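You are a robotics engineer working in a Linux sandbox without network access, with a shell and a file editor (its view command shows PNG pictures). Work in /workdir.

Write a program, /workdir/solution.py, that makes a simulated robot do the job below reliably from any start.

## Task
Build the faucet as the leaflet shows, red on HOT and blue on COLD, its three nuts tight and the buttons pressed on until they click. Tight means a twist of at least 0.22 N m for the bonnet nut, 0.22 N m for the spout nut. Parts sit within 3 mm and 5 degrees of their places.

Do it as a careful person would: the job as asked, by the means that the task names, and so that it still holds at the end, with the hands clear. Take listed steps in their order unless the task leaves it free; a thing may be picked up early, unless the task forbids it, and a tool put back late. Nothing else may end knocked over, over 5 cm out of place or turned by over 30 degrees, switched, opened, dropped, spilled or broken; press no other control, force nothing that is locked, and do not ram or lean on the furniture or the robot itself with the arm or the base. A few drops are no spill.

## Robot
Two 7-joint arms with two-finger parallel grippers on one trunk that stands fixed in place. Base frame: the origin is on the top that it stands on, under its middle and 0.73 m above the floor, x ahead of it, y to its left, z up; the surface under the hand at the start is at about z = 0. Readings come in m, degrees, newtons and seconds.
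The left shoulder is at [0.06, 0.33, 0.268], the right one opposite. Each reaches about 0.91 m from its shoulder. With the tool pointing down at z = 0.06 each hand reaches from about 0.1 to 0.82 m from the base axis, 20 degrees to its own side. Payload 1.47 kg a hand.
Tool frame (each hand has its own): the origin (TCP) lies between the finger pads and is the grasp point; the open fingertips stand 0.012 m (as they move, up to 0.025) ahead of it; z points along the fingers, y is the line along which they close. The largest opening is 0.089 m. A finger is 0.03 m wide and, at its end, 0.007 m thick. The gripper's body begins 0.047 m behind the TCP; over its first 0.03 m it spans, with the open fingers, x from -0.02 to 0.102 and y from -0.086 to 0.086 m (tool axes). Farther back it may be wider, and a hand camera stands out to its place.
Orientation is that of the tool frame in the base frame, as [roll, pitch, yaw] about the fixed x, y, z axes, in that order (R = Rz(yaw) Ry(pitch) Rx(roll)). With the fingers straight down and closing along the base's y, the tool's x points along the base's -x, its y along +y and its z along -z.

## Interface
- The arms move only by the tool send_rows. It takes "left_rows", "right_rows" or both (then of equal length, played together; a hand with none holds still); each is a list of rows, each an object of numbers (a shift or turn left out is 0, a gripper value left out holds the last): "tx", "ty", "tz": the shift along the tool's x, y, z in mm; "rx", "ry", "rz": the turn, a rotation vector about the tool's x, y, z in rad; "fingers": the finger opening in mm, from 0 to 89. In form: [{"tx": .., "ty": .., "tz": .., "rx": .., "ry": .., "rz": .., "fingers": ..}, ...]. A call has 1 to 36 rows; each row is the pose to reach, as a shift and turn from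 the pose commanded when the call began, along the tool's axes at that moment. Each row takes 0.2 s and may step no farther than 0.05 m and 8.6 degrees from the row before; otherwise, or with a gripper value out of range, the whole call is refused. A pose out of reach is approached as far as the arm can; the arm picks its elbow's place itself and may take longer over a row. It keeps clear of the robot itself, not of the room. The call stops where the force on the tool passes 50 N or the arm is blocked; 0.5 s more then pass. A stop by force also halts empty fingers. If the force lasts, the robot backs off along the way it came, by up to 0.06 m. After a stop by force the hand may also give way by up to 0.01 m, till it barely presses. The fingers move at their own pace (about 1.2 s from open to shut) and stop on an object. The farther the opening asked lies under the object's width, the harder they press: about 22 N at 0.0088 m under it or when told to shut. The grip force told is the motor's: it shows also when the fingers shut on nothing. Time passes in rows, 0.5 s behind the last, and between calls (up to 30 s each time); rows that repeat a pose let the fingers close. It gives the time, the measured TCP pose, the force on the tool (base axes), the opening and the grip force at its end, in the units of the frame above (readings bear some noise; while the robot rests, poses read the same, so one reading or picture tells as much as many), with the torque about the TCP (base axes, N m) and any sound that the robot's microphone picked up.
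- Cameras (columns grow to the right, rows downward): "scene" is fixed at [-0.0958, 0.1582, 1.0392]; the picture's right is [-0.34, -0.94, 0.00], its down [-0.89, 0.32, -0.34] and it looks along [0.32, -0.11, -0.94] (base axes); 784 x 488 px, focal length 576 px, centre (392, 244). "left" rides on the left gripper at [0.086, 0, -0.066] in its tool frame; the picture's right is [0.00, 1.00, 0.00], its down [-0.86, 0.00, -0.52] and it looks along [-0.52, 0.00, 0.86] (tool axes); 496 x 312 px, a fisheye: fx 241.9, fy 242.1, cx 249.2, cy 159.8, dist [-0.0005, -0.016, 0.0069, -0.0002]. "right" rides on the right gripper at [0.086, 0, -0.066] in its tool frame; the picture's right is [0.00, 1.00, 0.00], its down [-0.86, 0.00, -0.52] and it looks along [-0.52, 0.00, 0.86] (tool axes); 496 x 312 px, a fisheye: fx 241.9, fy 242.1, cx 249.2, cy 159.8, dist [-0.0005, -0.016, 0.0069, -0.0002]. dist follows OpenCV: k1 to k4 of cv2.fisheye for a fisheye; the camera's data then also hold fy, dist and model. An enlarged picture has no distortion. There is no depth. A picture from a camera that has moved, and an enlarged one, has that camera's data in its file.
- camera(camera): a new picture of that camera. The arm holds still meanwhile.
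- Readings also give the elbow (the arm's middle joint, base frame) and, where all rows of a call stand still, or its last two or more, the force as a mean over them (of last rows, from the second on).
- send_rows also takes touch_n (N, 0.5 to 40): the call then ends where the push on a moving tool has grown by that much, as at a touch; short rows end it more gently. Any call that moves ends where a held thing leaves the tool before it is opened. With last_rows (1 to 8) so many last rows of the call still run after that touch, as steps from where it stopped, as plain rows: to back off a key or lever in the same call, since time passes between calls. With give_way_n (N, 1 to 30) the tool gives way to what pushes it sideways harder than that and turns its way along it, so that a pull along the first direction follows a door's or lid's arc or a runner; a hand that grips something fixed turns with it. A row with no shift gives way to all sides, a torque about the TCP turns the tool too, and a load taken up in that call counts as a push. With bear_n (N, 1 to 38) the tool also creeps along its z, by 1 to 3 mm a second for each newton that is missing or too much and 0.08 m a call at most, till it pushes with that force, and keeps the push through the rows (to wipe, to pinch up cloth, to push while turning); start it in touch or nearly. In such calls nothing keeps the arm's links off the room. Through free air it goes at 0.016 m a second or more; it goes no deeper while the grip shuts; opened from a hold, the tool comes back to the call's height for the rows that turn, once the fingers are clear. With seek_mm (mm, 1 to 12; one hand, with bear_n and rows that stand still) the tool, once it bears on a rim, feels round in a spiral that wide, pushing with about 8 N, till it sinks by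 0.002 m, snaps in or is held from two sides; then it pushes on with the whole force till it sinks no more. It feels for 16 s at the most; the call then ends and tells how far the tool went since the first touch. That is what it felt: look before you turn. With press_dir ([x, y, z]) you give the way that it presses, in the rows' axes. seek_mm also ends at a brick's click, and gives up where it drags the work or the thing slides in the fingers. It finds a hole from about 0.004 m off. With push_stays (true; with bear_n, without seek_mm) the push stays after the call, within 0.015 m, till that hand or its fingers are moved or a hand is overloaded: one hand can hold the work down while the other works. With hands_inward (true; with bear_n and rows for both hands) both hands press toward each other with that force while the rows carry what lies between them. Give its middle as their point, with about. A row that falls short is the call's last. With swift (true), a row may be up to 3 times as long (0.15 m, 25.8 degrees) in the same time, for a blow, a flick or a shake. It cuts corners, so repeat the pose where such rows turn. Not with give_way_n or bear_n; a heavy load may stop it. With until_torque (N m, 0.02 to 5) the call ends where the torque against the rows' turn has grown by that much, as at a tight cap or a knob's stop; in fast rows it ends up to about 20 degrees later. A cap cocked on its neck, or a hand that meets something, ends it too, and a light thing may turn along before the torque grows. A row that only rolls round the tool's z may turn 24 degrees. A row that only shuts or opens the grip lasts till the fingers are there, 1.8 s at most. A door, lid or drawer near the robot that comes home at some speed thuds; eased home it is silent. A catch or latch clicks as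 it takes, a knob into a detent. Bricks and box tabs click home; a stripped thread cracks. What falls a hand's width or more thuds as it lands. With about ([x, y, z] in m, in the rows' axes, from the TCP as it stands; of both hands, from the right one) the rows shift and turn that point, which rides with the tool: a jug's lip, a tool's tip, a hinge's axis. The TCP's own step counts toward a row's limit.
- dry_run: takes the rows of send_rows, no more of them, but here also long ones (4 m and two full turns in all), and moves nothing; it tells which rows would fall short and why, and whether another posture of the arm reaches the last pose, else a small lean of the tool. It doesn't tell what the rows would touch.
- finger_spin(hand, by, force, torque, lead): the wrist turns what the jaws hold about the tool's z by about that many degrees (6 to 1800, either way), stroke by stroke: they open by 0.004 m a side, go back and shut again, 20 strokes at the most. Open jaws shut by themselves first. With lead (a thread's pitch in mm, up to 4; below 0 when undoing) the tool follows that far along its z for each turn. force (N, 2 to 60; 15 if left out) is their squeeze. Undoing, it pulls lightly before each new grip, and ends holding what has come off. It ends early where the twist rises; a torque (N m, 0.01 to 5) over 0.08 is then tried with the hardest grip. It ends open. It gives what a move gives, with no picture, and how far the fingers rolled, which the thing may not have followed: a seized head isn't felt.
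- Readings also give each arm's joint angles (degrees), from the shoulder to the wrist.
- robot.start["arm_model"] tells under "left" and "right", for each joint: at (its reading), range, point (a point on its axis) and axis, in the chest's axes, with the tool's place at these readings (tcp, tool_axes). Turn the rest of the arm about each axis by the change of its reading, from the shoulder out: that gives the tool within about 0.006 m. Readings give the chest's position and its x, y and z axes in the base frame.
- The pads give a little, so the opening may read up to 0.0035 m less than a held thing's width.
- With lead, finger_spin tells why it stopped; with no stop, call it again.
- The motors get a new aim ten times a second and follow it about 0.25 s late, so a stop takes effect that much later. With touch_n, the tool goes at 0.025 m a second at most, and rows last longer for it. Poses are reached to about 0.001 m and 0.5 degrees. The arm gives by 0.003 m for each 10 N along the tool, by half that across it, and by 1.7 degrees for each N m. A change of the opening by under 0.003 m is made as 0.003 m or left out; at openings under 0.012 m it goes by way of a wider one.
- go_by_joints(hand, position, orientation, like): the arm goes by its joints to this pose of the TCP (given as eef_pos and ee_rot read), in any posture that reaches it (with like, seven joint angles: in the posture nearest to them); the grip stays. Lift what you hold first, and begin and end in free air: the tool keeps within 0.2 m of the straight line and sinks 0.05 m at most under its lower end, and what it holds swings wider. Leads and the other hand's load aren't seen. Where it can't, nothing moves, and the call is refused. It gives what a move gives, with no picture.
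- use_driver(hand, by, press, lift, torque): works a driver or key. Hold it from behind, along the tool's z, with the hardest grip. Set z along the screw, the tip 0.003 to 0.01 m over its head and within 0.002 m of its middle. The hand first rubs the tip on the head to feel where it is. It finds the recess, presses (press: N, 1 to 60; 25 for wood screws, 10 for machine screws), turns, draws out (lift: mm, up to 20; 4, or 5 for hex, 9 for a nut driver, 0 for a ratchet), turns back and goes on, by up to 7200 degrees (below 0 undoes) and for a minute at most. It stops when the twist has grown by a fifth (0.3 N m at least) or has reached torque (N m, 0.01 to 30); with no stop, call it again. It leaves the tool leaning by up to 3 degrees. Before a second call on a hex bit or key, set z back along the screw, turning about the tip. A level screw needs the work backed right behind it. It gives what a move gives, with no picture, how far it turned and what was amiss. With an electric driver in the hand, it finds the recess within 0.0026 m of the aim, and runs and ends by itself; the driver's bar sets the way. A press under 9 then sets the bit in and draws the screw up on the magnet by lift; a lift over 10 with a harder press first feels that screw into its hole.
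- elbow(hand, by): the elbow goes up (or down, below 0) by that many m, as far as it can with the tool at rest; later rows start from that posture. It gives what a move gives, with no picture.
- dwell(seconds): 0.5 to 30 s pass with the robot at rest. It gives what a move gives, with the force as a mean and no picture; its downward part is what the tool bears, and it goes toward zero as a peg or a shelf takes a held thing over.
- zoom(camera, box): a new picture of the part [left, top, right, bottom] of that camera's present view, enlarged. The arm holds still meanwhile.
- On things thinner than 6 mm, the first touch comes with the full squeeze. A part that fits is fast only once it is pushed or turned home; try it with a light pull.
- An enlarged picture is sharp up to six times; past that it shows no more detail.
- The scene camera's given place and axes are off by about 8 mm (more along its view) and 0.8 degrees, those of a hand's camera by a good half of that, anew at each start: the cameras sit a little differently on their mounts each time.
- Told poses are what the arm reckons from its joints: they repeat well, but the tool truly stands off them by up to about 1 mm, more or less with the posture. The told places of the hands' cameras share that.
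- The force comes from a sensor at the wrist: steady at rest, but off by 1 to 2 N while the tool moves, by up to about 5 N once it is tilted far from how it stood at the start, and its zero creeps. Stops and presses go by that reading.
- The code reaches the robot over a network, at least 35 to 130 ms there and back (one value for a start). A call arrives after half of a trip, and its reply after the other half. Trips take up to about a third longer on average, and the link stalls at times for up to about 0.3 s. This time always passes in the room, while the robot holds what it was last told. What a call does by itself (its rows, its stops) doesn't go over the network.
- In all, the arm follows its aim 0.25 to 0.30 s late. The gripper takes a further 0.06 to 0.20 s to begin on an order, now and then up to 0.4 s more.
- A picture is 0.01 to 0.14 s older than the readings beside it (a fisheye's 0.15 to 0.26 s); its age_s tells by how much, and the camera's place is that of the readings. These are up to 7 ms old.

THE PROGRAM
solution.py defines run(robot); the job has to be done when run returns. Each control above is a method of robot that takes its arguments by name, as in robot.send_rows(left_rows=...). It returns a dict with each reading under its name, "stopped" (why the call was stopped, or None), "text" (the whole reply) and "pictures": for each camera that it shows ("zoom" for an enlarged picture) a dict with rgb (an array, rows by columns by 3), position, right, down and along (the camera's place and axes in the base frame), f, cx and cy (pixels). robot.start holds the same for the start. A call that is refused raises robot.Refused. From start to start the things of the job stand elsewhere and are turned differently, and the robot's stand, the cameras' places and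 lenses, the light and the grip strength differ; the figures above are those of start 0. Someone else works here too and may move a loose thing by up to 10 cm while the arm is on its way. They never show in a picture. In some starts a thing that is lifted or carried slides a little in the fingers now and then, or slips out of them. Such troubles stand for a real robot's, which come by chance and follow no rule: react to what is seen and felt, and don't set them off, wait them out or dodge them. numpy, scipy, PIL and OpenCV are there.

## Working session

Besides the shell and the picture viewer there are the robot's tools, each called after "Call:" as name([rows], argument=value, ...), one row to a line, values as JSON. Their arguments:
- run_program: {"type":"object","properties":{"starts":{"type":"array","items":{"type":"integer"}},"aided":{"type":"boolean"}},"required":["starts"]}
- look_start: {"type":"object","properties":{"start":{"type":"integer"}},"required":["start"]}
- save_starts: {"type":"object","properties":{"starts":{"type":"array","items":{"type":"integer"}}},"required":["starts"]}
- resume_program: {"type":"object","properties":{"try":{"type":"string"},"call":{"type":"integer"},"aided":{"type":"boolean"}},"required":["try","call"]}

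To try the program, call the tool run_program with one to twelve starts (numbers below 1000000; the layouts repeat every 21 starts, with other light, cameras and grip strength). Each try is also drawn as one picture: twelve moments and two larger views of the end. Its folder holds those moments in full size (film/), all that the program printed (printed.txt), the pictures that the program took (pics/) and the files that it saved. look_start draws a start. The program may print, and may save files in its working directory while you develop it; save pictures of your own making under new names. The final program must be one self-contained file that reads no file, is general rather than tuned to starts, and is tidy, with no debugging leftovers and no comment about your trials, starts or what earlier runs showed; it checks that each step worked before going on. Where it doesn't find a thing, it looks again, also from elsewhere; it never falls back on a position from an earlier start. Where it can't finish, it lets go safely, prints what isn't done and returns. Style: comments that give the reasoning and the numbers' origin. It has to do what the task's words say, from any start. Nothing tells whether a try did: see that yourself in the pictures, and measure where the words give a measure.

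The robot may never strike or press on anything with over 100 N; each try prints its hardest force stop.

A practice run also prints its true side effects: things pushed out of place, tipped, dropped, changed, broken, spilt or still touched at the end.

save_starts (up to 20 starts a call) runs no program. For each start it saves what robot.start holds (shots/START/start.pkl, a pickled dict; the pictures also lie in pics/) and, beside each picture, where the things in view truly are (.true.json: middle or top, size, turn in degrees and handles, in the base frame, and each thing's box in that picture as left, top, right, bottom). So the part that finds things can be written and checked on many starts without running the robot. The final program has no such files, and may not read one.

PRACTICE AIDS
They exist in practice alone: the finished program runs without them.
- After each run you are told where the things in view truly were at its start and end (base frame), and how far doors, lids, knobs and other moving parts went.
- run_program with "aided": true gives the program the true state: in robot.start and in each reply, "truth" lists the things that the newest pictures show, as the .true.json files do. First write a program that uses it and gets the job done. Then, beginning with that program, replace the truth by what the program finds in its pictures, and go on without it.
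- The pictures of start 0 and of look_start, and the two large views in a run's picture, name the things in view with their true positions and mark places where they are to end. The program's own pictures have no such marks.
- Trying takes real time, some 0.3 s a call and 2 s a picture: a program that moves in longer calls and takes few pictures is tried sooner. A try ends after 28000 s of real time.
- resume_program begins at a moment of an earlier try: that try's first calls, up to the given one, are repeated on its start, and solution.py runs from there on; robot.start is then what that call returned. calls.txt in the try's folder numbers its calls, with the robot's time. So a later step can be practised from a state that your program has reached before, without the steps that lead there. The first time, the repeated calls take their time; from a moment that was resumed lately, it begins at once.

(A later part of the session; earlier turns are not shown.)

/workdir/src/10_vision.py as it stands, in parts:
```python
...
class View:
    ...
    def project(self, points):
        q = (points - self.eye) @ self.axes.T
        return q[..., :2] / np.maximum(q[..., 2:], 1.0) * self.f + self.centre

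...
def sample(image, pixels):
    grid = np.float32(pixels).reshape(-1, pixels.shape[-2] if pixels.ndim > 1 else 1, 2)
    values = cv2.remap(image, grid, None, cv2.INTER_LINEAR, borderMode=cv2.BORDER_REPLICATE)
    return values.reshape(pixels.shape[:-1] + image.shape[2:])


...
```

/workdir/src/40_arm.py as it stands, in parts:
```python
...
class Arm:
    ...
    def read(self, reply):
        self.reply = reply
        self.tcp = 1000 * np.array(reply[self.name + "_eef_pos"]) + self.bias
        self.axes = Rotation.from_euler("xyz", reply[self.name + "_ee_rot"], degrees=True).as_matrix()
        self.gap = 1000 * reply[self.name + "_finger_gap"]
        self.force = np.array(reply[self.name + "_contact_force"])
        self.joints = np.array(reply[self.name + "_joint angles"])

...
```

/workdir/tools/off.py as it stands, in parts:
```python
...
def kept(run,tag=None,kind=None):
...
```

```bash
cd /workdir && cat src/50_job.py src/dev.py src/dev_survey.py; cat tools/build.sh tools/off.py tools/last.sh
```

```text
# ---------------------------------------------------------------- handling

class Job:
    def __init__(self, robot):
        self.robot = robot
        self.left, self.right = self.arms = Arm(robot, "left"), Arm(robot, "right")
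        self.parts = [Part(kind) for kind in ("plate", "diverter", "ring", "spout", "spout nut")]
        self.parts += [Part(kind, side) for kind in ("seal", "cartridge", "bonnet nut", "shroud", "handle", "button")
                       for side in ("hot", "cold")]
        self.posts = {}  # by hand and name: each arm has its own small errors
        self.middle, self.front = None, None
        self.fixtures = {}

    def part(self, kind, side=None):
        return next(p for p in self.parts if p.kind == kind and p.side == side)

    def obstacles(self, without=None):
        ahead = -heading(self.front)
        prisms = [prism((0, 0), 0, 2000), prism(self.middle, 62, 0, self.front, 90, 290),
                  prism(self.middle, 78, 0, self.front, 54, 258), *self.fixtures.values()]
        for name, top in POST_TOP.items():
            prisms.append(prism(self.post(self.right, name), top, 15))
        for k in range(8):
            prisms.append(prism((495 + 9 + 18 * k, 3), 34 * (k + 1), 0, 180, 18, 430))
        for part in self.parts:
            if part.foot is None or part is without:
                continue
            top = part.foot[2] + part.shape.height
            if part.kind == "plate":
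                prisms.append(prism(part.foot, top, 0, part.yaw, 258, 54))
            elif part.kind == "spout":
                prisms.append(prism(part.foot, top, part.extent))
                for out in range(30, 181, 20):
                    prisms.append(prism(part.foot + out * heading(part.yaw), part.foot[2] + min(35 + 0.38 * out, 84), 12))
            else:
                prisms.append(prism(part.foot, top, part.extent))
        return prisms

    def post(self, arm, name):
        return self.posts[arm.name][name]

    def park(self, arm):
        """Swings an arm outward, which turns the narrow side of its shoulder to the work."""
        if not arm.parked:
            out = 60.0 * arm.side
            goal = Pose(at_height(arm.shoulder + 410 * heading(out), 380), out - 90 * arm.side, 0)
            self.check(arm.send(arm.route(goal, self.obstacles(), 40, floor=380)))
            arm.parked = True

    def check(self, stopped):
        if stopped:
            raise Trouble(stopped)

    def go(self, arm, goal, without=None, **options):
        self.park(self.left if arm is self.right else self.right)
        self.check(arm.send(arm.route(goal, self.obstacles(without)) + [goal], **options))

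    def calibrate(self, arm):
        """Finds the camera's mounting error and the posts, from views of the posts all round."""
        main = self.front + 90 * arm.side
        shots = [("centre", main + 80 * arm.side, 50, ["centre"]),
                 ("centre", main + 80 * arm.side, 150, ["hot", "cold"]),
                 ("centre", main - 70 * arm.side, 50, ["centre"]),
                 ("centre", main, 50, ["centre"]), ("hot", main, 50, ["hot"]), ("cold", main, 50, ["cold"])]
        names, sights = list(POST_TOP), []
        for over, yaw, height, targets in shots:
            self.go(arm, Pose(at_height(self.post(arm, over), POST_TOP["centre"] + height), yaw, 0))
            for name in targets:
                view = arm.zoom(self.post(arm, name), 27)
                fit = fit_outline(view, CENTRE_POST if name == "centre" else SIDE_POST, self.post(arm, name),
                                  reach=12, sigma=(20, 20, 6))
                log("cal", name, fit)
                if fit.score > 0.45:
                    sights.append((names.index(name), view.told, view.axes @ (fit.foot - view.eye)))

        def errors(x):
            out = [x[:3] / 25, x[3:6] / 0.04]  # the told 5 mm and 0.008 rad, against 0.2 mm a sight
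            for k, told, seen in sights:
                axes, eye = mounted(told, x[:6])
                miss = axes @ (at_height(x[6 + 2 * k:], POST_TOP[names[k]]) - eye) - seen
                out.append(miss - 0.6 * unit(seen) * (miss @ unit(seen)))  # depth is the weaker measure
            return np.concatenate(out)

        start = np.concatenate([arm.mount] + [self.post(arm, name)[:2] for name in names])
        result = least_squares(errors, start, x_scale=[1, 1, 1, 0.005, 0.005, 0.005] + [1] * 6)
        arm.mount = result.x[:6]
        self.posts[arm.name] = {name: at_height(result.x[6 + 2 * k:], POST_TOP[name]) for k, name in enumerate(names)}
        self.middle = self.post(arm, "centre")
        self.front = bearing(self.post(arm, "hot") - self.post(arm, "cold")) + 90
        log("mount", arm.name, arm.mount * [1, 1, 1, 1000, 1000, 1000], self.posts[arm.name], "rms", np.std(result.fun[6:]))

    def grasp_pose(self, part, yaw, lean):
        """The tool on the part, with the lower corner of the fingertips at the grip's height or above."""
        pose = Pose(part.foot + 70 * heading(part.yaw) * (part.kind == "spout"), yaw, lean)
        tips = max(part.grip, 1.5 + 15 * abs(np.sin(np.radians(lean))))
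        return pose.moved(tips * UP - fingertip(part.width) * pose.axes[:, 2])

    def plan_grasp(self, part):
        prisms = self.obstacles(part)[1:]
        yaws = {"plate": part.yaw + np.array([0, 180]), "spout": part.yaw + np.array([180]),
                "handle": part.yaw + np.arange(45, 360, 90)}.get(part.kind, np.arange(0, 360, 15.0))
        hand = hand_points(part.width + 14)
        options = []
        for arm in self.arms:
            for lean in (0, 8, -8, 16, -16, 24, -24):
                for yaw in yaws:
                    pose = self.grasp_pose(part, yaw, lean)
                    hover = pose.moved(HOVER * UP)
                    strain = max(arm.strain(pose), arm.strain(hover))
                    if strain > 0:
                        continue
                    points = pose.tcp + hand @ pose.axes.T
                    room = min(clearance(points, prisms), clearance(points, arm.columns) - 4)
                    top = part.foot + part.shape.height * UP
                    eye = hover.tcp + hover.axes @ CAMERA_PLACE
                    sight = clearance(top + np.linspace(0.1, 1, 12)[:, None] * (eye - top), prisms + arm.columns)
                    if room > 2:
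                        cost = (1.5 * abs(lean) + 3 * max(0, 12 - room) + 2 * np.clip(part.shape.radius - sight, 0, 20)
                                + 0.3 * max(0, strain + 30) + 0.03 * abs(arm.wrist_turn(pose))
                                + 0.02 * flat(pose.tcp - arm.shoulder) + 4 * arm.parked)
                        options.append((cost, room, arm, pose))
        for cost, room, arm, pose in sorted(options, key=lambda o: o[0])[:12]:
            self.park(self.left if arm is self.right else self.right)
            ok = arm.can_follow(arm.route(pose.moved(HOVER * UP), self.obstacles()) + [pose])
            log("plan", part.name, arm.name, pose, "cost", cost, "room", room, ok)
            if ok:
                return arm, pose
        raise Trouble("no hand can get at it")

    def look_closely(self, arm, part):
        view = arm.zoom(part.foot + part.shape.height / 2 * UP, max(part.extent, part.shape.height / 3) + 12)
        fit = fit_outline(view, part.shape, part.foot, reach=12, sigma=(20, 20, 0.5))
        keep("look", part.kind, view, part.foot)
        log("look", part.name, fit, "off", fit.foot - part.foot, "bias", arm.bias)
        if fit.score < 0.3:
            raise Trouble("not seen")
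        part.foot = fit.foot
        return view

    def pick(self, part):
        arm, pose = self.plan_grasp(part)
        self.go(arm, pose.moved(HOVER * UP), fingers=part.width + 14)
        self.look_closely(arm, part)
        pose = self.grasp_pose(part, pose.yaw, pose.lean)
        self.check(arm.line(pose.moved((part.shape.height - part.grip + 8 + 30 * (part.kind == "spout")) * UP)))
        self.check(arm.line(pose, 4, touch_n=8))
        log("at grasp", arm.tcp - pose.tcp, arm.force)
        arm.fingers(0)
        log("gripped", part.name, arm.gap, arm.reply[arm.name + "_finger_force"], arm.force, arm.tcp - pose.tcp)
        part.held = (part.foot - arm.tcp) @ arm.axes * [1, 0, 1], UP @ arm.axes
        part.held_yaw = part.yaw - arm.pose.yaw if part.kind not in ("plate", "handle") else round((part.yaw - arm.pose.yaw) / 45) * 45
        self.check(arm.line(pose.moved(30 * UP), 5))
        log("lifted", arm.gap, arm.force)
        part.foot = None
        foot, axis = part.held
        arm.load = np.vstack([foot + part.extent * heading(np.arange(0, 360, 30.0)) @ frame_around(axis).T]
                             + ([foot + box_points((-129, 129), (-27, 27), (0, 0), 20)] if part.kind == "plate" else [])
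                             + ([foot + box_points((-190, 0), (-12, 12), (-10, -10), 20)] if part.kind == "spout" else []))
        return arm

    def look_in_hand(self, arm, part):
        view = arm.zoom(arm.tcp + arm.axes @ (part.held[0] + part.shape.height / 2 * part.held[1]), max(part.shape.radius, part.shape.height / 2) + 8)
        foot, axis = arm.tcp + arm.axes @ part.held[0], arm.axes @ part.held[1]

        def hidden(points):
            local = (points - arm.tcp) @ arm.axes
            at_edge = local + ((15 - local[:, :1]) / (86 - local[:, :1])).clip(0) * (CAMERA_PLACE - local)
            return (abs(local[:, 1]) > arm.gap / 2 + 1.5) & (at_edge[:, 2] < fingertip(arm.gap) + 1)

        fit = fit_outline(view, part.shape, foot, axis, reach=6, sigma=(3, 1, 3), tilts=[arm.axes[:, 1]], hidden=hidden)
        held = (fit.foot - arm.tcp) @ arm.axes, fit.axis @ arm.axes
        log("in hand", part.name, "score", fit.score, "shift", held[0] - part.held[0], "tilt", angle_between(held[1], part.held[1]), "bias", arm.bias)
        keep("hand", part.kind, view, arm.tcp, arm.axes, arm.gap, part.held)
        return view

    def holding_at(self, part, foot, yaw):
        """The pose that stands the held part upright with its foot there."""
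        offset, axis = part.held
        pose = Pose(foot, yaw, np.degrees(np.arctan2(axis[0], -axis[2])))
        return pose.moved(-pose.axes @ offset)

    def plan_place(self, arm, part, foot):
        period = {"plate": 180, "spout": 360, "handle": 90, "cartridge": 45}.get(part.kind)
        main = self.front + 90 * arm.side
        if period:
            yaws = self.front + 90 * (part.kind == "plate") - part.held_yaw + np.arange(0, 360, period)
        else:
            yaws = main + np.arange(0, 360, 15)
        prisms = self.obstacles()

        def cost(yaw):
            pose = self.holding_at(part, foot, yaw)
            room = clearance(pose.tcp + hand_points(part.width + 8)[-260:] @ pose.axes.T, prisms)
            return abs(wrap(yaw - main)) + 50 * max(0, arm.strain(pose) + 5) + 20 * max(0, 10 - room)

        return min(yaws, key=cost)

    def lower(self, arm, part, post, entry, seat, touch=6, off=(0, 0, 0), need=5):
        """Brings the held part's foot over a post and down from the entry's height to the seat's."""
        place = self.post(arm, post) + off
        yaw = self.plan_place(arm, part, at_height(place, seat))
        self.go(arm, self.holding_at(part, at_height(place, max(entry, POST_TOP["centre"] * (part.kind == "plate")) + 21), yaw))
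        self.look_in_hand(arm, part)
        self.check(arm.line(self.holding_at(part, at_height(place, entry + 4), yaw), 6, rest=1))
        goal = self.holding_at(part, at_height(place, seat), yaw)
        stopped = arm.line(goal, 1.5, touch_n=touch)
        log("lowered", part.name, "foot", arm.tcp + arm.axes @ part.held[0] - at_height(place, 0), "force", arm.force, "stop", (stopped or "")[:75], sounds(arm.reply))
        if (arm.tcp + arm.axes @ part.held[0])[2] > entry - need:
            stopped = arm.send([arm.pose] * 2, bear_n=8, seek_mm=4)
            log("sought", part.name, "foot", arm.tcp + arm.axes @ part.held[0] - at_height(self.post(arm, post), 0), "force", arm.force, "stop", stopped, sounds(arm.reply), arm.reply["clock"])
            self.look_in_hand(arm, part)

    def release(self, arm, part, post):
        foot = arm.tcp + arm.axes @ part.held[0]
        arm.fingers(part.width + 8)
        log("released", arm.gap, sounds(arm.reply))
        arm.load = np.zeros((0, 3))
        part.foot, part.fitted, part.yaw = at_height(self.post(arm, post), foot[2]), True, self.front + 90 * (part.kind == "plate")
        self.check(arm.line(arm.pose.at_height(max(arm.pose.tcp[2] + 50, 190))))
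        view = arm.zoom(part.foot + part.shape.height * 0.7 * UP, 32)
        best = max((fit_outline(view, part.shape, part.foot - d * UP, reach=1.5, sigma=(0.5, 0.5, 4)) for d in (0, 4, 8, 12, 16, 20)), key=lambda f: f.score)
        keep("after", part.kind, view, part.foot, arm.tcp, arm.axes, arm.gap)
        log("after", part.name, best.score, best.foot - at_height(self.post(arm, post), 0))
        log_truth(self.robot, part)


HOVER = 65.0


import pickle, os, time
np.set_printoptions(precision=2, suppress=True, linewidth=200)
DEV = dict(calls=0, truth=None)
def fmt(a):
    if isinstance(a, (float, np.floating)): return "%.2f" % a
    if isinstance(a, tuple): return "(" + " ".join(fmt(x) for x in a) + ")"
    if isinstance(a, dict): return " ".join(k + "=" + fmt(x) for k, x in a.items())
    return str(a)
def log(*a): print("[%d]" % DEV["calls"], *[fmt(x) for x in a])
def sounds(r):
    known = ("clock", "left", "right", "chest")
    return [l[:400] for l in r["text"].split("\n") if not l.startswith(known) and not l.startswith("stopped in row")]
TRUE_NAME = {"plate": "cover plate", "diverter": "spray diverter", "ring": "bearing ring", "spout": "swivel spout", "seal": "valve seal", "shroud": "valve shroud", "handle": "cross handle"}
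def log_truth(robot, part):
    n = TRUE_NAME.get(part.kind, part.name if part.kind in ("cartridge", "button") else part.kind)
    for t in DEV["truth"] or []:
        if t["name"] == n: log("   TRUE", n, t["centre"], t["foot_top_z"], "yaw", t["yaw"], "tilt", t["tilt"])
class Counting:
    def __init__(self, robot): self.r = robot; self.start = robot.start; self.Refused = robot.Refused
    def __getattr__(self, name):
        def call(**kw):
            out = getattr(self.r, name)(**kw); DEV["calls"] += 1
            if out.get("truth"): DEV["truth"] = out["truth"]
            return out
        return call
def save_state(job, tag):
    st = dict(parts=[{k: v for k, v in p.__dict__.items() if k != "shape"} for p in job.parts], job={k: v for k, v in job.__dict__.items() if k not in ("robot", "left", "right", "arms", "parts")},
              arms=[(a.mount, a.parked) for a in job.arms], calls=DEV["calls"])
    pickle.dump(st, open("state_%d.pkl" % DEV["calls"], "wb")); log("STATE", tag)
def load_state(job, path):
    st = pickle.load(open(path, "rb"))
    for p, d in zip(job.parts, st["parts"]): p.__dict__.update({k: v for k, v in d.items() if k not in ("shape", "width", "grip", "extent")})
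    job.__dict__.update(st["job"]); DEV["calls"] = st["calls"]
    for a, (m, parked) in zip(job.arms, st["arms"]): a.mount, a.parked = m, parked
def resumed(robot, path, start=0):
    robot = Counting(robot)
    st = pickle.load(open(path, "rb"))
    reply = robot.dwell(seconds=0.5)
    pics = st.get("pictures") or pickle.load(open("/workdir/shots/%d/start.pkl" % start, "rb"))["pictures"]
    robot.start = dict(reply, pictures=pics)
    job = Job(robot); load_state(job, path); DEV["calls"] += 1
    return robot, job
def keep(tag, kind, view, *rest):
    d = dict(view.__dict__); d["rgb"] = cv2.imencode(".png", view.rgb[..., ::-1])[1]
    with open("kept.pkl", "ab") as f: pickle.dump((DEV["calls"], tag, kind, d, rest), f)
def spin(job, arm, p, post, torque=0.3, by=1440):
    for k in range(4):
        r = job.robot.finger_spin(hand=arm.name, by=by, force=15, torque=torque, lead=1.5)
        arm.read(r); arm.resume()
        log("spin", r["clock"], arm.pose, arm.gap, arm.joints[-1], arm.force, r[arm.name + "_ft_torque"], sounds(r))
        if r["stopped"]: break
    job.release(arm, p, post)


def run(robot):
    robot = Counting(robot)
    arms = Arm(robot, "left"), Arm(robot, "right")
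    unknown = [prism((0, 0), 170, 2000), prism((760, 0), 280, 0, 0, 400, 2000)]
    truth = {}
    def note():
        for t in DEV["truth"] or []: truth[t["name"], tuple(t["centre"])] = t
    def park(arm):
        out = 60.0 * arm.side
        s = arm.send(arm.route(Pose(at_height(arm.shoulder + 410 * heading(out), 380), out - 90 * arm.side), unknown, 40, floor=380))
        if s: log(s)
    for arm, other in (arms, arms[::-1]):
        park(other)
        for x, y in ((200, 130), (335, 230), (470, 330), (470, 110)):
            pose = Pose(np.zeros(3), 0, 17)
            pose = pose.moved([x, y * arm.side, 390] - pose.axes @ CAMERA_PLACE)
            s = arm.send(arm.route(pose, unknown) + [pose], fingers=89)
            if s or np.linalg.norm(arm.tcp - pose.tcp) > 2: log(arm.name, x, y, s, arm.tcp - pose.tcp)
            for box in ((75, 0, 265, 190), (233, 0, 423, 190)):
                keep("survey", arm.name, arm.picture(box)); note()
    pickle.dump(list(truth.values()), open("truth.pkl", "wb"))
#!/bin/bash
# build.sh [dev run file]  (no argument: final program)
cd /workdir
if [ -n "$1" ]; then cat src/[0-8]*.py src/dev.py src/$1.py > solution.py; else cat src/[0-9]*.py | python3 tools/strip_log.py > solution.py; fi
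python3 -c "import ast;ast.parse(open('solution.py').read())"
"""offline harness: exec the sources, load kept views"""
import glob,pickle,sys,time
src="".join(open(f).read() for f in sorted(glob.glob('/workdir/src/[0-8]*.py')))+open('/workdir/src/dev.py').read()
exec(compile(src,'solution','exec'))
def kept(run,tag=None,kind=None):
    out=[]
    for path in sorted(glob.glob('/workdir/runs/%s*/kept.pkl'%run)):
        f=open(path,'rb')
        while True:
            try: c,t,k,d,rest=pickle.load(f)
            except EOFError: break
            if (tag and t!=tag) or (kind and k!=kind): continue
            v=View.__new__(View); v.__dict__.update(d); v.rgb=np.ascontiguousarray(cv2.imdecode(d['rgb'],1)[...,::-1])
            out.append((path.split('/')[-2][:3]+':%d'%c,k,v,rest))
    return out
def draw(v,sets,gamma=1.0,label=''):
    im=np.ascontiguousarray((255*(v.rgb[...,::-1]/255.)**gamma).astype(np.uint8))
    for pts,col in sets:
        for p in v.project(pts): cv2.circle(im,tuple(np.int32(np.round(p*8))),9,col,-1,cv2.LINE_AA,3)
    cv2.putText(im,label,(4,18),0,0.6,(0,255,0),2)
    return im
def sheet(ims,cols,size,path='/workdir/v/a.png'):
    t=[]
    for im in ims:
        s=size/max(im.shape[:2]); r=cv2.resize(im,None,fx=s,fy=s,interpolation=cv2.INTER_AREA)
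        o=np.zeros((size,size,3),np.uint8); o[:r.shape[0],:r.shape[1]]=r[:size,:size]; t.append(o)
    while len(t)%cols: t.append(0*t[0])
    cv2.imwrite(path,np.vstack([np.hstack(t[k:k+cols]) for k in range(0,len(t),cols)]))
#!/bin/bash
# last.sh [grep pattern] : printed output of the newest run
d=$(ls -d /workdir/runs/* | tail -1); echo $d; grep -E "${1:-.}" $d/printed.txt | cut -c1-${2:-230}
```

```bash
cd /workdir && cat > tools/t3.py <<'EOF'
exec(open('/workdir/tools/off.py').read())
import pickle
for t in pickle.load(open('/workdir/runs/023_start1/truth.pkl','rb')): print(t['name'],t['centre'],t.get('size'),t['foot_top_z'],t['yaw'])
K=kept('023_start1','survey')
print(K[0][2].f,K[0][2].centre,K[0][2].axes,K[0][2].eye,K[1][2].axes)
# ortho mosaic
def mosaic(K,z=0,s=1.3):
    xs=np.arange(-40,640,1/s); ys=np.arange(600,-600,-1/s)
    P=np.stack(np.meshgrid(xs[::-1],ys,indexing='ij'),-1); P=np.concatenate([P,np.full(P.shape[:2]+(1,),z)],-1)
    out=np.zeros(P.shape,np.uint8); best=np.full(P.shape[:2],-1e9)
    for _,k,v,_ in K:
        px=v.project(P); m=np.minimum(px,495-px).min(-1); use=(m>0)&(m>best)
        out[use]=sample(v.rgb,px)[use]; best[use]=m[use]
    return out
cv2.imwrite('/workdir/v/a.png',mosaic(K)[...,::-1])
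EOF
python3 tools/t3.py
```

```text
cover plate [0.223, 0.018, 0.007] [0.258, 0.054, 0.014] [0.0, 0.014] -76.0
valve seal [0.089, -0.14, 0.007] [0.019, 0.019, 0.014] [0.0, 0.014] -87.0
hot cartridge [0.155, 0.222, 0.037] [0.026, 0.026, 0.064] [0.005, 0.069] -104.0
valve shroud [0.259, -0.172, 0.025] [0.048, 0.048, 0.05] [0.0, 0.05] -69.0
cross handle [0.389, 0.096, 0.008] [0.056, 0.056, 0.016] [0.0, 0.016] -95.0
valve seal [0.148, -0.224, 0.007] [0.019, 0.019, 0.014] [0.0, 0.014] -108.0
cold cartridge [0.179, 0.32, 0.037] [0.026, 0.026, 0.064] [0.005, 0.069] -104.0
valve shroud [0.194, -0.311, 0.025] [0.048, 0.048, 0.05] [0.0, 0.05] -105.0
cross handle [0.459, 0.294, 0.008] [0.056, 0.056, 0.016] [0.0, 0.016] -32.0
spray diverter [0.167, 0.271, 0.022] [0.012, 0.012, 0.034] [0.005, 0.039] -104.0
bearing ring [0.425, -0.289, 0.004] [0.04, 0.04, 0.008] [0.0, 0.008] -70.0
swivel spout [0.378, 0.409, 0.056] [0.039, 0.205, 0.083] [0.014, 0.097] -90.0
bonnet nut [0.262, 0.211, 0.009] [0.039, 0.039, 0.017] [0.0, 0.017] -114.0
hot button [0.335, -0.24, 0.006] [0.017, 0.017, 0.012] [0.0, 0.012] -83.0
bonnet nut [0.261, 0.275, 0.009] [0.039, 0.039, 0.017] [0.0, 0.017] -85.0
cold button [0.4, -0.108, 0.006] [0.017, 0.017, 0.012] [0.0, 0.012] -81.0
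416.3 [463.1 427.9] [[-0.   -1.    0.  ]
 [-0.97  0.    0.24]
 [-0.24  0.   -0.97]] [200.2 130.7 389.7] [[-0.   -1.    0.  ]
 [-0.97  0.    0.24]
 [-0.24  0.   -0.97]]
```

View /workdir/v/a.png

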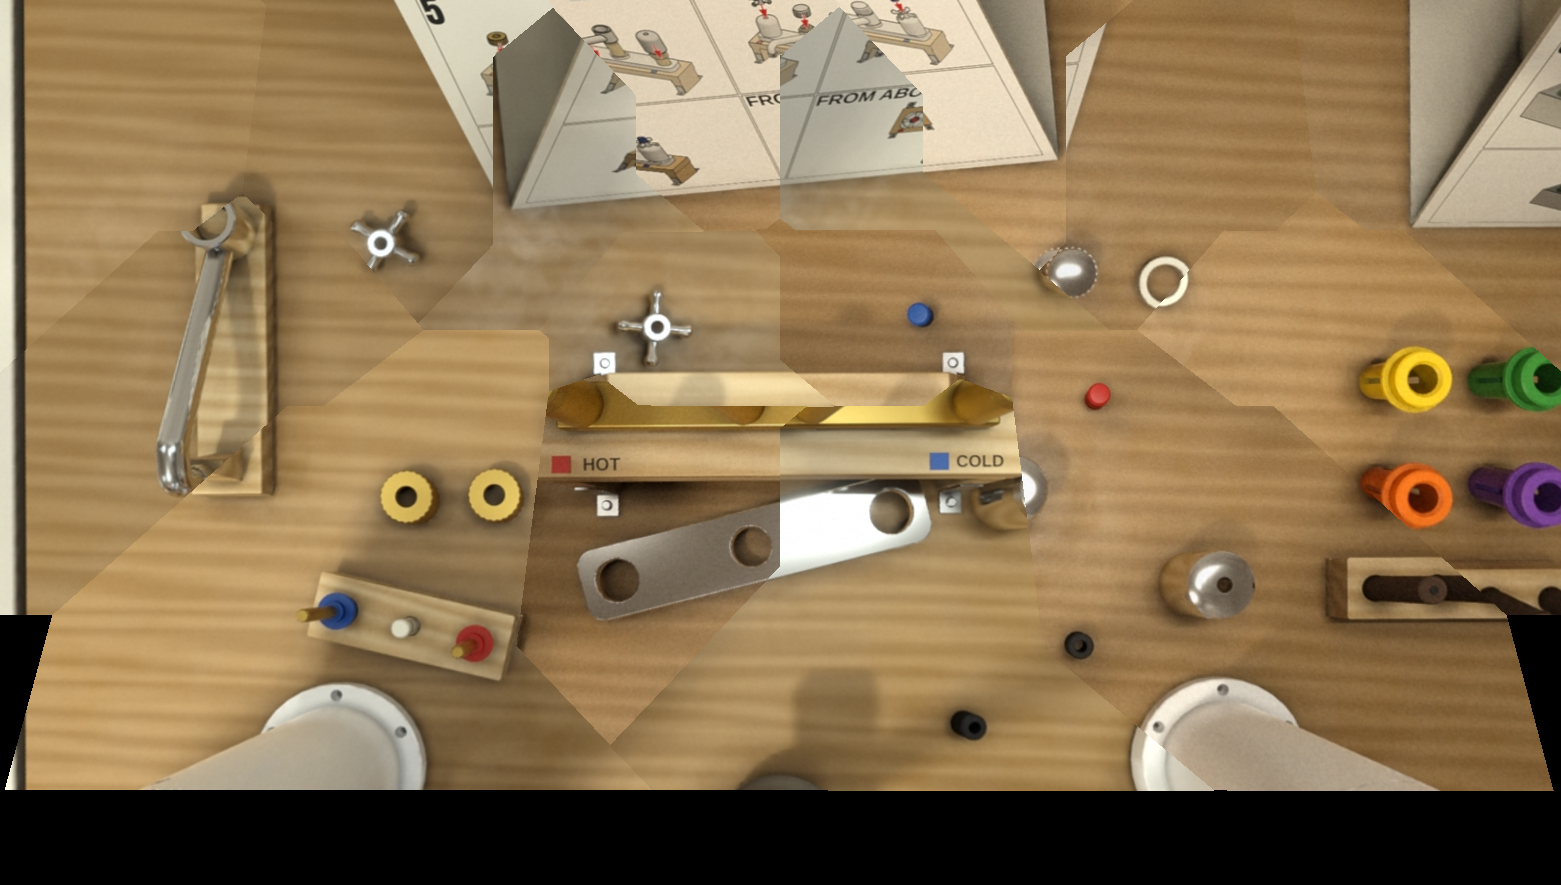

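```bash
cd /workdir && tools/build.sh dev_survey && python3 - <<'EOF'
import json,glob,collections
R=collections.defaultdict(list)
for f in sorted(glob.glob('shots/*/pics/*.true.json')+glob.glob('shots/*/*.true.json')):
    d=json.load(open(f))
    L=d if isinstance(d,list) else d.get('things') or list(d.values())[0]
    for t in L:
        R[t['name']].append(t['centre'][:2]+[t['foot_top_z'][1]] if 'centre' in t else [0,0,0])
import numpy as np
for k,v in R.items():
    v=np.array(v); print(k,len(v),v.min(0),v.max(0))
EOF
```

```text
cover plate 60 [ 0.157 -0.184  0.014] [0.251 0.063 0.014]
valve seal 120 [ 0.056 -0.393  0.014] [ 0.356 -0.081  0.014]
hot cartridge 60 [0.044 0.008 0.069] [0.257 0.249 0.069]
valve shroud 120 [ 0.119 -0.438  0.05 ] [ 0.44  -0.119  0.05 ]
cross handle 120 [0.274 0.059 0.016] [0.5   0.307 0.016]
cold cartridge 60 [0.077 0.104 0.069] [0.244 0.348 0.069]
spray diverter 60 [0.066 0.056 0.039] [0.251 0.298 0.039]
bearing ring 60 [ 0.38  -0.428  0.008] [ 0.581 -0.201  0.008]
swivel spout 60 [0.22  0.246 0.097] [0.427 0.459 0.097]
bonnet nut 120 [0.198 0.05  0.017] [0.325 0.347 0.017]
hot button 60 [ 0.277 -0.427  0.012] [ 0.516 -0.194  0.012]
cold button 60 [ 0.283 -0.333  0.012] [ 0.531 -0.101  0.012]
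```

Call:
run_program(starts=[3,5,7,9,11,13,15,17], aided=true)

```text
start 3: the program ran to its end; ended at 37 s after 26 calls; force stops 0; side effects: none; picture: runs/024_start3/film.png
truly, at the start (base frame, m): cover plate middle [0.221, -0.075, 0.007], turned -110.0 degrees; valve seal middle [0.108, -0.133, 0.007], turned -126.0 degrees; hot cartridge middle [0.191, 0.173, 0.037], turned -107.0 degrees; valve shroud middle [0.333, -0.265, 0.025], turned -87.0 degrees; cross handle middle [0.448, 0.072, 0.008], turned -36.0 degrees; valve seal middle [0.194, -0.295, 0.007], turned -91.0 degrees; cold cartridge middle [0.22, 0.269, 0.037], turned -107.0 degrees; valve shroud middle [0.327, -0.346, 0.025], turned -71.0 degrees; cross handle middle [0.429, 0.238, 0.008], turned -71.0 degrees; spray diverter middle [0.205, 0.221, 0.022], turned -107.0 degrees; bearing ring middle [0.525, -0.343, 0.004], turned -73.0 degrees; swivel spout middle [0.382, 0.363, 0.056], turned -77.0 degrees; bonnet nut middle [0.312, 0.159, 0.009], turned -73.0 degrees; hot button middle [0.464, -0.251, 0.006], turned -119.0 degrees; bonnet nut middle [0.304, 0.241, 0.009], turned -69.0 degrees; cold button middle [0.404, -0.219, 0.006], turned -83.0 degrees
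truly, at the end (base frame, m): cover plate middle [0.221, -0.075, 0.007], turned -110.0 degrees; valve seal middle [0.108, -0.133, 0.007], turned -126.0 degrees; hot cartridge middle [0.191, 0.173, 0.037], turned -107.0 degrees; valve shroud middle [0.333, -0.265, 0.025], turned -87.0 degrees; cross handle middle [0.448, 0.072, 0.008], turned -36.0 degrees; valve seal middle [0.194, -0.295, 0.007], turned -91.0 degrees; cold cartridge middle [0.22, 0.269, 0.037], turned -107.0 degrees; valve shroud middle [0.327, -0.346, 0.025], turned -71.0 degrees; cross handle middle [0.429, 0.238, 0.008], turned -71.0 degrees; spray diverter middle [0.205, 0.221, 0.022], turned -107.0 degrees; bearing ring middle [0.525, -0.343, 0.004], turned -73.0 degrees; swivel spout middle [0.382, 0.363, 0.056], turned -77.0 degrees; bonnet nut middle [0.312, 0.159, 0.009], turned -73.0 degrees; hot button middle [0.464, -0.251, 0.006], turned -119.0 degrees; bonnet nut middle [0.304, 0.241, 0.009], turned -69.0 degrees; cold button middle [0.404, -0.219, 0.006], turned -83.0 degrees

start 5: the program ran to its end; ended at 37 s after 26 calls; force stops 0; side effects: none; picture: runs/024_start5/film.png
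truly, at the start (base frame, m): cover plate middle [0.212, 0.02, 0.007], turned -75.0 degrees; valve seal middle [0.061, -0.081, 0.007], turned -87.0 degrees; hot cartridge middle [0.164, 0.206, 0.037], turned -116.0 degrees; valve shroud middle [0.261, -0.208, 0.025], turned -79.0 degrees; cross handle middle [0.382, 0.133, 0.008], turned -44.0 degrees; valve seal middle [0.056, -0.137, 0.007], turned -123.0 degrees; cold cartridge middle [0.207, 0.296, 0.037], turned -116.0 degrees; valve shroud middle [0.265, -0.331, 0.025], turned -89.0 degrees; cross handle middle [0.41, 0.304, 0.008], turned -23.0 degrees; spray diverter middle [0.185, 0.251, 0.022], turned -116.0 degrees; bearing ring middle [0.405, -0.259, 0.004], turned -116.0 degrees; swivel spout middle [0.375, 0.421, 0.056], turned -74.0 degrees; bonnet nut middle [0.276, 0.207, 0.009], turned -88.0 degrees; hot button middle [0.321, -0.326, 0.006], turned -74.0 degrees; bonnet nut middle [0.279, 0.268, 0.009], turned -90.0 degrees; cold button middle [0.337, -0.173, 0.006], turned -126.0 degrees
truly, at the end (base frame, m): cover plate middle [0.212, 0.02, 0.007], turned -75.0 degrees; valve seal middle [0.061, -0.081, 0.007], turned -87.0 degrees; hot cartridge middle [0.164, 0.206, 0.037], turned -116.0 degrees; valve shroud middle [0.261, -0.208, 0.025], turned -79.0 degrees; cross handle middle [0.382, 0.133, 0.008], turned -44.0 degrees; valve seal middle [0.056, -0.137, 0.007], turned -123.0 degrees; cold cartridge middle [0.207, 0.296, 0.037], turned -116.0 degrees; valve shroud middle [0.265, -0.331, 0.025], turned -89.0 degrees; cross handle middle [0.41, 0.304, 0.008], turned -23.0 degrees; spray diverter middle [0.185, 0.251, 0.022], turned -116.0 degrees; bearing ring middle [0.405, -0.259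, 0.004], turned -116.0 degrees; swivel spout middle [0.375, 0.421, 0.056], turned -74.0 degrees; bonnet nut middle [0.276, 0.207, 0.009], turned -88.0 degrees; hot button middle [0.321, -0.326, 0.006], turned -74.0 degrees; bonnet nut middle [0.279, 0.268, 0.009], turned -90.0 degrees; cold button middle [0.337, -0.173, 0.006], turned -126.0 degrees

start 7: the program ran to its end; ended at 36 s after 26 calls; force stops 0; side effects: none; picture: runs/024_start7/film.png
truly, at the start (base frame, m): cover plate middle [0.23, -0.071, 0.007], turned -78.0 degrees; valve seal middle [0.198, -0.271, 0.007], turned -120.0 degrees; hot cartridge middle [0.154, 0.104, 0.037], turned -97.0 degrees; valve shroud middle [0.319, -0.257, 0.025], turned -86.0 degrees; cross handle middle [0.459, 0.07, 0.008], turned -55.0 degrees; valve seal middle [0.135, -0.203, 0.007], turned -126.0 degrees; cold cartridge middle [0.165, 0.204, 0.037], turned -97.0 degrees; valve shroud middle [0.245, -0.367, 0.025], turned -102.0 degrees; cross handle middle [0.401, 0.226, 0.008], turned -30.0 degrees; spray diverter middle [0.159, 0.154, 0.022], turned -97.0 degrees; bearing ring middle [0.581, -0.278, 0.004], turned -93.0 degrees; swivel spout middle [0.327, 0.331, 0.056], turned -90.0 degrees; bonnet nut middle [0.26, 0.159, 0.009], turned -121.0 degrees; hot button middle [0.33, -0.354, 0.006], turned -65.0 degrees; bonnet nut middle [0.323, 0.215, 0.009], turned -89.0 degrees; cold button middle [0.427, -0.199, 0.006], turned -103.0 degrees
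truly, at the end (base frame, m): cover plate middle [0.23, -0.071, 0.007], turned -78.0 degrees; valve seal middle [0.198, -0.271, 0.007], turned -120.0 degrees; hot cartridge middle [0.154, 0.104, 0.037], turned -97.0 degrees; valve shroud middle [0.319, -0.257, 0.025], turned -86.0 degrees; cross handle middle [0.459, 0.07, 0.008], turned -55.0 degrees; valve seal middle [0.135, -0.203, 0.007], turned -126.0 degrees; cold cartridge middle [0.165, 0.204, 0.037], turned -97.0 degrees; valve shroud middle [0.245, -0.367, 0.025], turned -102.0 degrees; cross handle middle [0.401, 0.226, 0.008], turned -30.0 degrees; spray diverter middle [0.159, 0.154, 0.022], turned -97.0 degrees; bearing ring middle [0.581, -0.278, 0.004], turned -93.0 degrees; swivel spout middle [0.327, 0.331, 0.056], turned -90.0 degrees; bonnet nut middle [0.26, 0.159, 0.009], turned -121.0 degrees; hot button middle [0.33, -0.354, 0.006], turned -65.0 degrees; bonnet nut middle [0.323, 0.215, 0.009], turned -89.0 degrees; cold button middle [0.427, -0.199, 0.006], turned -103.0 degrees

start 9: the program ran to its end; ended at 37 s after 26 calls; force stops 0; side effects: none; picture: runs/024_start9/film.png
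truly, at the start (base frame, m): cover plate middle [0.225, -0.013, 0.007], turned -98.0 degrees; valve seal middle [0.066, -0.123, 0.007], turned -67.0 degrees; hot cartridge middle [0.171, 0.208, 0.037], turned -89.0 degrees; valve shroud middle [0.267, -0.191, 0.025], turned -100.0 degrees; cross handle middle [0.391, 0.147, 0.008], turned -99.0 degrees; valve seal middle [0.075, -0.198, 0.007], turned -105.0 degrees; cold cartridge middle [0.169, 0.308, 0.037], turned -89.0 degrees; valve shroud middle [0.211, -0.329, 0.025], turned -83.0 degrees; cross handle middle [0.396, 0.288, 0.008], turned -65.0 degrees; spray diverter middle [0.17, 0.258, 0.022], turned -89.0 degrees; bearing ring middle [0.429, -0.33, 0.004], turned -91.0 degrees; swivel spout middle [0.389, 0.406, 0.056], turned -79.0 degrees; bonnet nut middle [0.264, 0.211, 0.009], turned -63.0 degrees; hot button middle [0.355, -0.247, 0.006], turned -115.0 degrees; bonnet nut middle [0.266, 0.32, 0.009], turned -83.0 degrees; cold button middle [0.444, -0.118, 0.006], turned -118.0 degrees
truly, at the end (base frame, m): cover plate middle [0.225, -0.013, 0.007], turned -98.0 degrees; valve seal middle [0.066, -0.123, 0.007], turned -67.0 degrees; hot cartridge middle [0.171, 0.208, 0.037], turned -89.0 degrees; valve shroud middle [0.267, -0.191, 0.025], turned -100.0 degrees; cross handle middle [0.391, 0.147, 0.008], turned -99.0 degrees; valve seal middle [0.075, -0.198, 0.007], turned -105.0 degrees; cold cartridge middle [0.169, 0.308, 0.037], turned -89.0 degrees; valve shroud middle [0.211, -0.329, 0.025], turned -83.0 degrees; cross handle middle [0.396, 0.288, 0.008], turned -65.0 degrees; spray diverter middle [0.17, 0.258, 0.022], turned -89.0 degrees; bearing ring middle [0.429, -0.33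, 0.004], turned -91.0 degrees; swivel spout middle [0.389, 0.406, 0.056], turned -79.0 degrees; bonnet nut middle [0.264, 0.211, 0.009], turned -63.0 degrees; hot button middle [0.355, -0.247, 0.006], turned -115.0 degrees; bonnet nut middle [0.266, 0.32, 0.009], turned -83.0 degrees; cold button middle [0.444, -0.118, 0.006], turned -118.0 degrees

start 11: the program ran to its end; ended at 38 s after 26 calls; force stops 0; side effects: none; picture: runs/024_start11/film.png
truly, at the start (base frame, m): cover plate middle [0.233, -0.071, 0.007], turned -87.0 degrees; valve seal middle [0.157, -0.131, 0.007], turned -82.0 degrees; hot cartridge middle [0.196, 0.134, 0.037], turned -87.0 degrees; valve shroud middle [0.333, -0.258, 0.025], turned -101.0 degrees; cross handle middle [0.466, 0.142, 0.008], turned -90.0 degrees; valve seal middle [0.275, -0.288, 0.007], turned -81.0 degrees; cold cartridge middle [0.19, 0.233, 0.037], turned -87.0 degrees; valve shroud middle [0.318, -0.368, 0.025], turned -108.0 degrees; cross handle middle [0.441, 0.243, 0.008], turned -29.0 degrees; spray diverter middle [0.193, 0.183, 0.022], turned -87.0 degrees; bearing ring middle [0.561, -0.313, 0.004], turned -78.0 degrees; swivel spout middle [0.427, 0.359, 0.056], turned -108.0 degrees; bonnet nut middle [0.311, 0.15, 0.009], turned -107.0 degrees; hot button middle [0.45, -0.351, 0.006], turned -106.0 degrees; bonnet nut middle [0.263, 0.221, 0.009], turned -71.0 degrees; cold button middle [0.473, -0.172, 0.006], turned -73.0 degrees
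truly, at the end (base frame, m): cover plate middle [0.233, -0.071, 0.007], turned -87.0 degrees; valve seal middle [0.157, -0.131, 0.007], turned -82.0 degrees; hot cartridge middle [0.196, 0.134, 0.037], turned -87.0 degrees; valve shroud middle [0.333, -0.258, 0.025], turned -101.0 degrees; cross handle middle [0.466, 0.142, 0.008], turned -90.0 degrees; valve seal middle [0.275, -0.288, 0.007], turned -81.0 degrees; cold cartridge middle [0.19, 0.233, 0.037], turned -87.0 degrees; valve shroud middle [0.318, -0.368, 0.025], turned -108.0 degrees; cross handle middle [0.441, 0.243, 0.008], turned -29.0 degrees; spray diverter middle [0.193, 0.183, 0.022], turned -87.0 degrees; bearing ring middle [0.561, -0.313, 0.004], turned -78.0 degrees; swivel spout middle [0.427, 0.359, 0.056], turned -108.0 degrees; bonnet nut middle [0.311, 0.15, 0.009], turned -107.0 degrees; hot button middle [0.45, -0.351, 0.006], turned -106.0 degrees; bonnet nut middle [0.263, 0.221, 0.009], turned -71.0 degrees; cold button middle [0.473, -0.172, 0.006], turned -73.0 degrees

start 13: the program ran to its end; ended at 38 s after 26 calls; force stops 0; side effects: none; picture: runs/024_start13/film.png
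truly, at the start (base frame, m): cover plate middle [0.242, -0.062, 0.007], turned -107.0 degrees; valve seal middle [0.147, -0.175, 0.007], turned -79.0 degrees; hot cartridge middle [0.175, 0.118, 0.037], turned -120.0 degrees; valve shroud middle [0.324, -0.255, 0.025], turned -124.0 degrees; cross handle middle [0.367, 0.142, 0.008], turned -88.0 degrees; valve seal middle [0.308, -0.351, 0.007], turned -111.0 degrees; cold cartridge middle [0.225, 0.205, 0.037], turned -120.0 degrees; valve shroud middle [0.184, -0.25, 0.025], turned -105.0 degrees; cross handle middle [0.395, 0.25, 0.008], turned -46.0 degrees; spray diverter middle [0.2, 0.162, 0.022], turned -120.0 degrees; bearing ring middle [0.498, -0.37, 0.004], turned -89.0 degrees; swivel spout middle [0.278, 0.375, 0.056], turned -80.0 degrees; bonnet nut middle [0.3, 0.153, 0.009], turned -98.0 degrees; hot button middle [0.516, -0.279, 0.006], turned -90.0 degrees; bonnet nut middle [0.302, 0.217, 0.009], turned -76.0 degrees; cold button middle [0.385, -0.304, 0.006], turned -85.0 degrees
truly, at the end (base frame, m): cover plate middle [0.242, -0.062, 0.007], turned -107.0 degrees; valve seal middle [0.147, -0.175, 0.007], turned -79.0 degrees; hot cartridge middle [0.175, 0.118, 0.037], turned -120.0 degrees; valve shroud middle [0.324, -0.255, 0.025], turned -124.0 degrees; cross handle middle [0.367, 0.142, 0.008], turned -88.0 degrees; valve seal middle [0.308, -0.351, 0.007], turned -111.0 degrees; cold cartridge middle [0.225, 0.205, 0.037], turned -120.0 degrees; valve shroud middle [0.184, -0.25, 0.025], turned -105.0 degrees; cross handle middle [0.395, 0.25, 0.008], turned -46.0 degrees; spray diverter middle [0.2, 0.162, 0.022], turned -120.0 degrees; bearing ring middle [0.498, -0.37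, 0.004], turned -89.0 degrees; swivel spout middle [0.278, 0.375, 0.056], turned -80.0 degrees; bonnet nut middle [0.3, 0.153, 0.009], turned -98.0 degrees; hot button middle [0.516, -0.279, 0.006], turned -90.0 degrees; bonnet nut middle [0.302, 0.217, 0.009], turned -76.0 degrees; cold button middle [0.385, -0.304, 0.006], turned -85.0 degrees

start 15: the program ran to its end; ended at 36 s after 26 calls; force stops 0; side effects: none; picture: runs/024_start15/film.png
truly, at the start (base frame, m): cover plate middle [0.241, -0.075, 0.007], turned -87.0 degrees; valve seal middle [0.167, -0.19, 0.007], turned -62.0 degrees; hot cartridge middle [0.177, 0.111, 0.037], turned -74.0 degrees; valve shroud middle [0.313, -0.27, 0.025], turned -77.0 degrees; cross handle middle [0.394, 0.153, 0.008], turned -77.0 degrees; valve seal middle [0.246, -0.3, 0.007], turned -123.0 degrees; cold cartridge middle [0.149, 0.207, 0.037], turned -74.0 degrees; valve shroud middle [0.302, -0.374, 0.025], turned -86.0 degrees; cross handle middle [0.403, 0.243, 0.008], turned -35.0 degrees; spray diverter middle [0.163, 0.159, 0.022], turned -74.0 degrees; bearing ring middle [0.538, -0.248, 0.004], turned -121.0 degrees; swivel spout middle [0.331, 0.377, 0.056], turned -63.0 degrees; bonnet nut middle [0.261, 0.184, 0.009], turned -86.0 degrees; hot button middle [0.371, -0.374, 0.006], turned -74.0 degrees; bonnet nut middle [0.318, 0.258, 0.009], turned -90.0 degrees; cold button middle [0.397, -0.245, 0.006], turned -89.0 degrees
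truly, at the end (base frame, m): cover plate middle [0.241, -0.075, 0.007], turned -87.0 degrees; valve seal middle [0.167, -0.19, 0.007], turned -62.0 degrees; hot cartridge middle [0.177, 0.111, 0.037], turned -74.0 degrees; valve shroud middle [0.313, -0.27, 0.025], turned -77.0 degrees; cross handle middle [0.394, 0.153, 0.008], turned -77.0 degrees; valve seal middle [0.246, -0.3, 0.007], turned -123.0 degrees; cold cartridge middle [0.149, 0.207, 0.037], turned -74.0 degrees; valve shroud middle [0.302, -0.374, 0.025], turned -86.0 degrees; cross handle middle [0.403, 0.243, 0.008], turned -35.0 degrees; spray diverter middle [0.163, 0.159, 0.022], turned -74.0 degrees; bearing ring middle [0.538, -0.248, 0.004], turned -121.0 degrees; swivel spout middle [0.331, 0.377, 0.056], turned -63.0 degrees; bonnet nut middle [0.261, 0.184, 0.009], turned -86.0 degrees; hot button middle [0.371, -0.374, 0.006], turned -74.0 degrees; bonnet nut middle [0.318, 0.258, 0.009], turned -90.0 degrees; cold button middle [0.397, -0.245, 0.006], turned -89.0 degrees

start 17: the program ran to its end; ended at 38 s after 26 calls; force stops 0; side effects: none; picture: runs/024_start17/film.png
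truly, at the start (base frame, m): cover plate middle [0.244, -0.085, 0.007], turned -113.0 degrees; valve seal middle [0.118, -0.145, 0.007], turned -103.0 degrees; hot cartridge middle [0.25, 0.155, 0.037], turned -62.0 degrees; valve shroud middle [0.44, -0.119, 0.025], turned -121.0 degrees; cross handle middle [0.408, 0.157, 0.008], turned -77.0 degrees; valve seal middle [0.356, -0.299, 0.007], turned -113.0 degrees; cold cartridge middle [0.203, 0.243, 0.037], turned -62.0 degrees; valve shroud middle [0.179, -0.27, 0.025], turned -110.0 degrees; cross handle middle [0.352, 0.247, 0.008], turned -46.0 degrees; spray diverter middle [0.227, 0.199, 0.022], turned -62.0 degrees; bearing ring middle [0.577, -0.252, 0.004], turned -87.0 degrees; swivel spout middle [0.356, 0.361, 0.056], turned -95.0 degrees; bonnet nut middle [0.251, 0.086, 0.009], turned -86.0 degrees; hot button middle [0.351, -0.363, 0.006], turned -89.0 degrees; bonnet nut middle [0.325, 0.152, 0.009], turned -111.0 degrees; cold button middle [0.42, -0.282, 0.006], turned -97.0 degrees
truly, at the end (base frame, m): cover plate middle [0.244, -0.085, 0.007], turned -113.0 degrees; valve seal middle [0.118, -0.145, 0.007], turned -103.0 degrees; hot cartridge middle [0.25, 0.155, 0.037], turned -62.0 degrees; valve shroud middle [0.44, -0.119, 0.025], turned -121.0 degrees; cross handle middle [0.408, 0.157, 0.008], turned -77.0 degrees; valve seal middle [0.356, -0.299, 0.007], turned -113.0 degrees; cold cartridge middle [0.203, 0.243, 0.037], turned -62.0 degrees; valve shroud middle [0.179, -0.27, 0.025], turned -110.0 degrees; cross handle middle [0.352, 0.247, 0.008], turned -46.0 degrees; spray diverter middle [0.227, 0.199, 0.022], turned -62.0 degrees; bearing ring middle [0.577, -0.252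, 0.004], turned -87.0 degrees; swivel spout middle [0.356, 0.361, 0.056], turned -95.0 degrees; bonnet nut middle [0.251, 0.086, 0.009], turned -86.0 degrees; hot button middle [0.351, -0.363, 0.006], turned -89.0 degrees; bonnet nut middle [0.325, 0.152, 0.009], turned -111.0 degrees; cold button middle [0.42, -0.282, 0.006], turned -97.0 degrees
```

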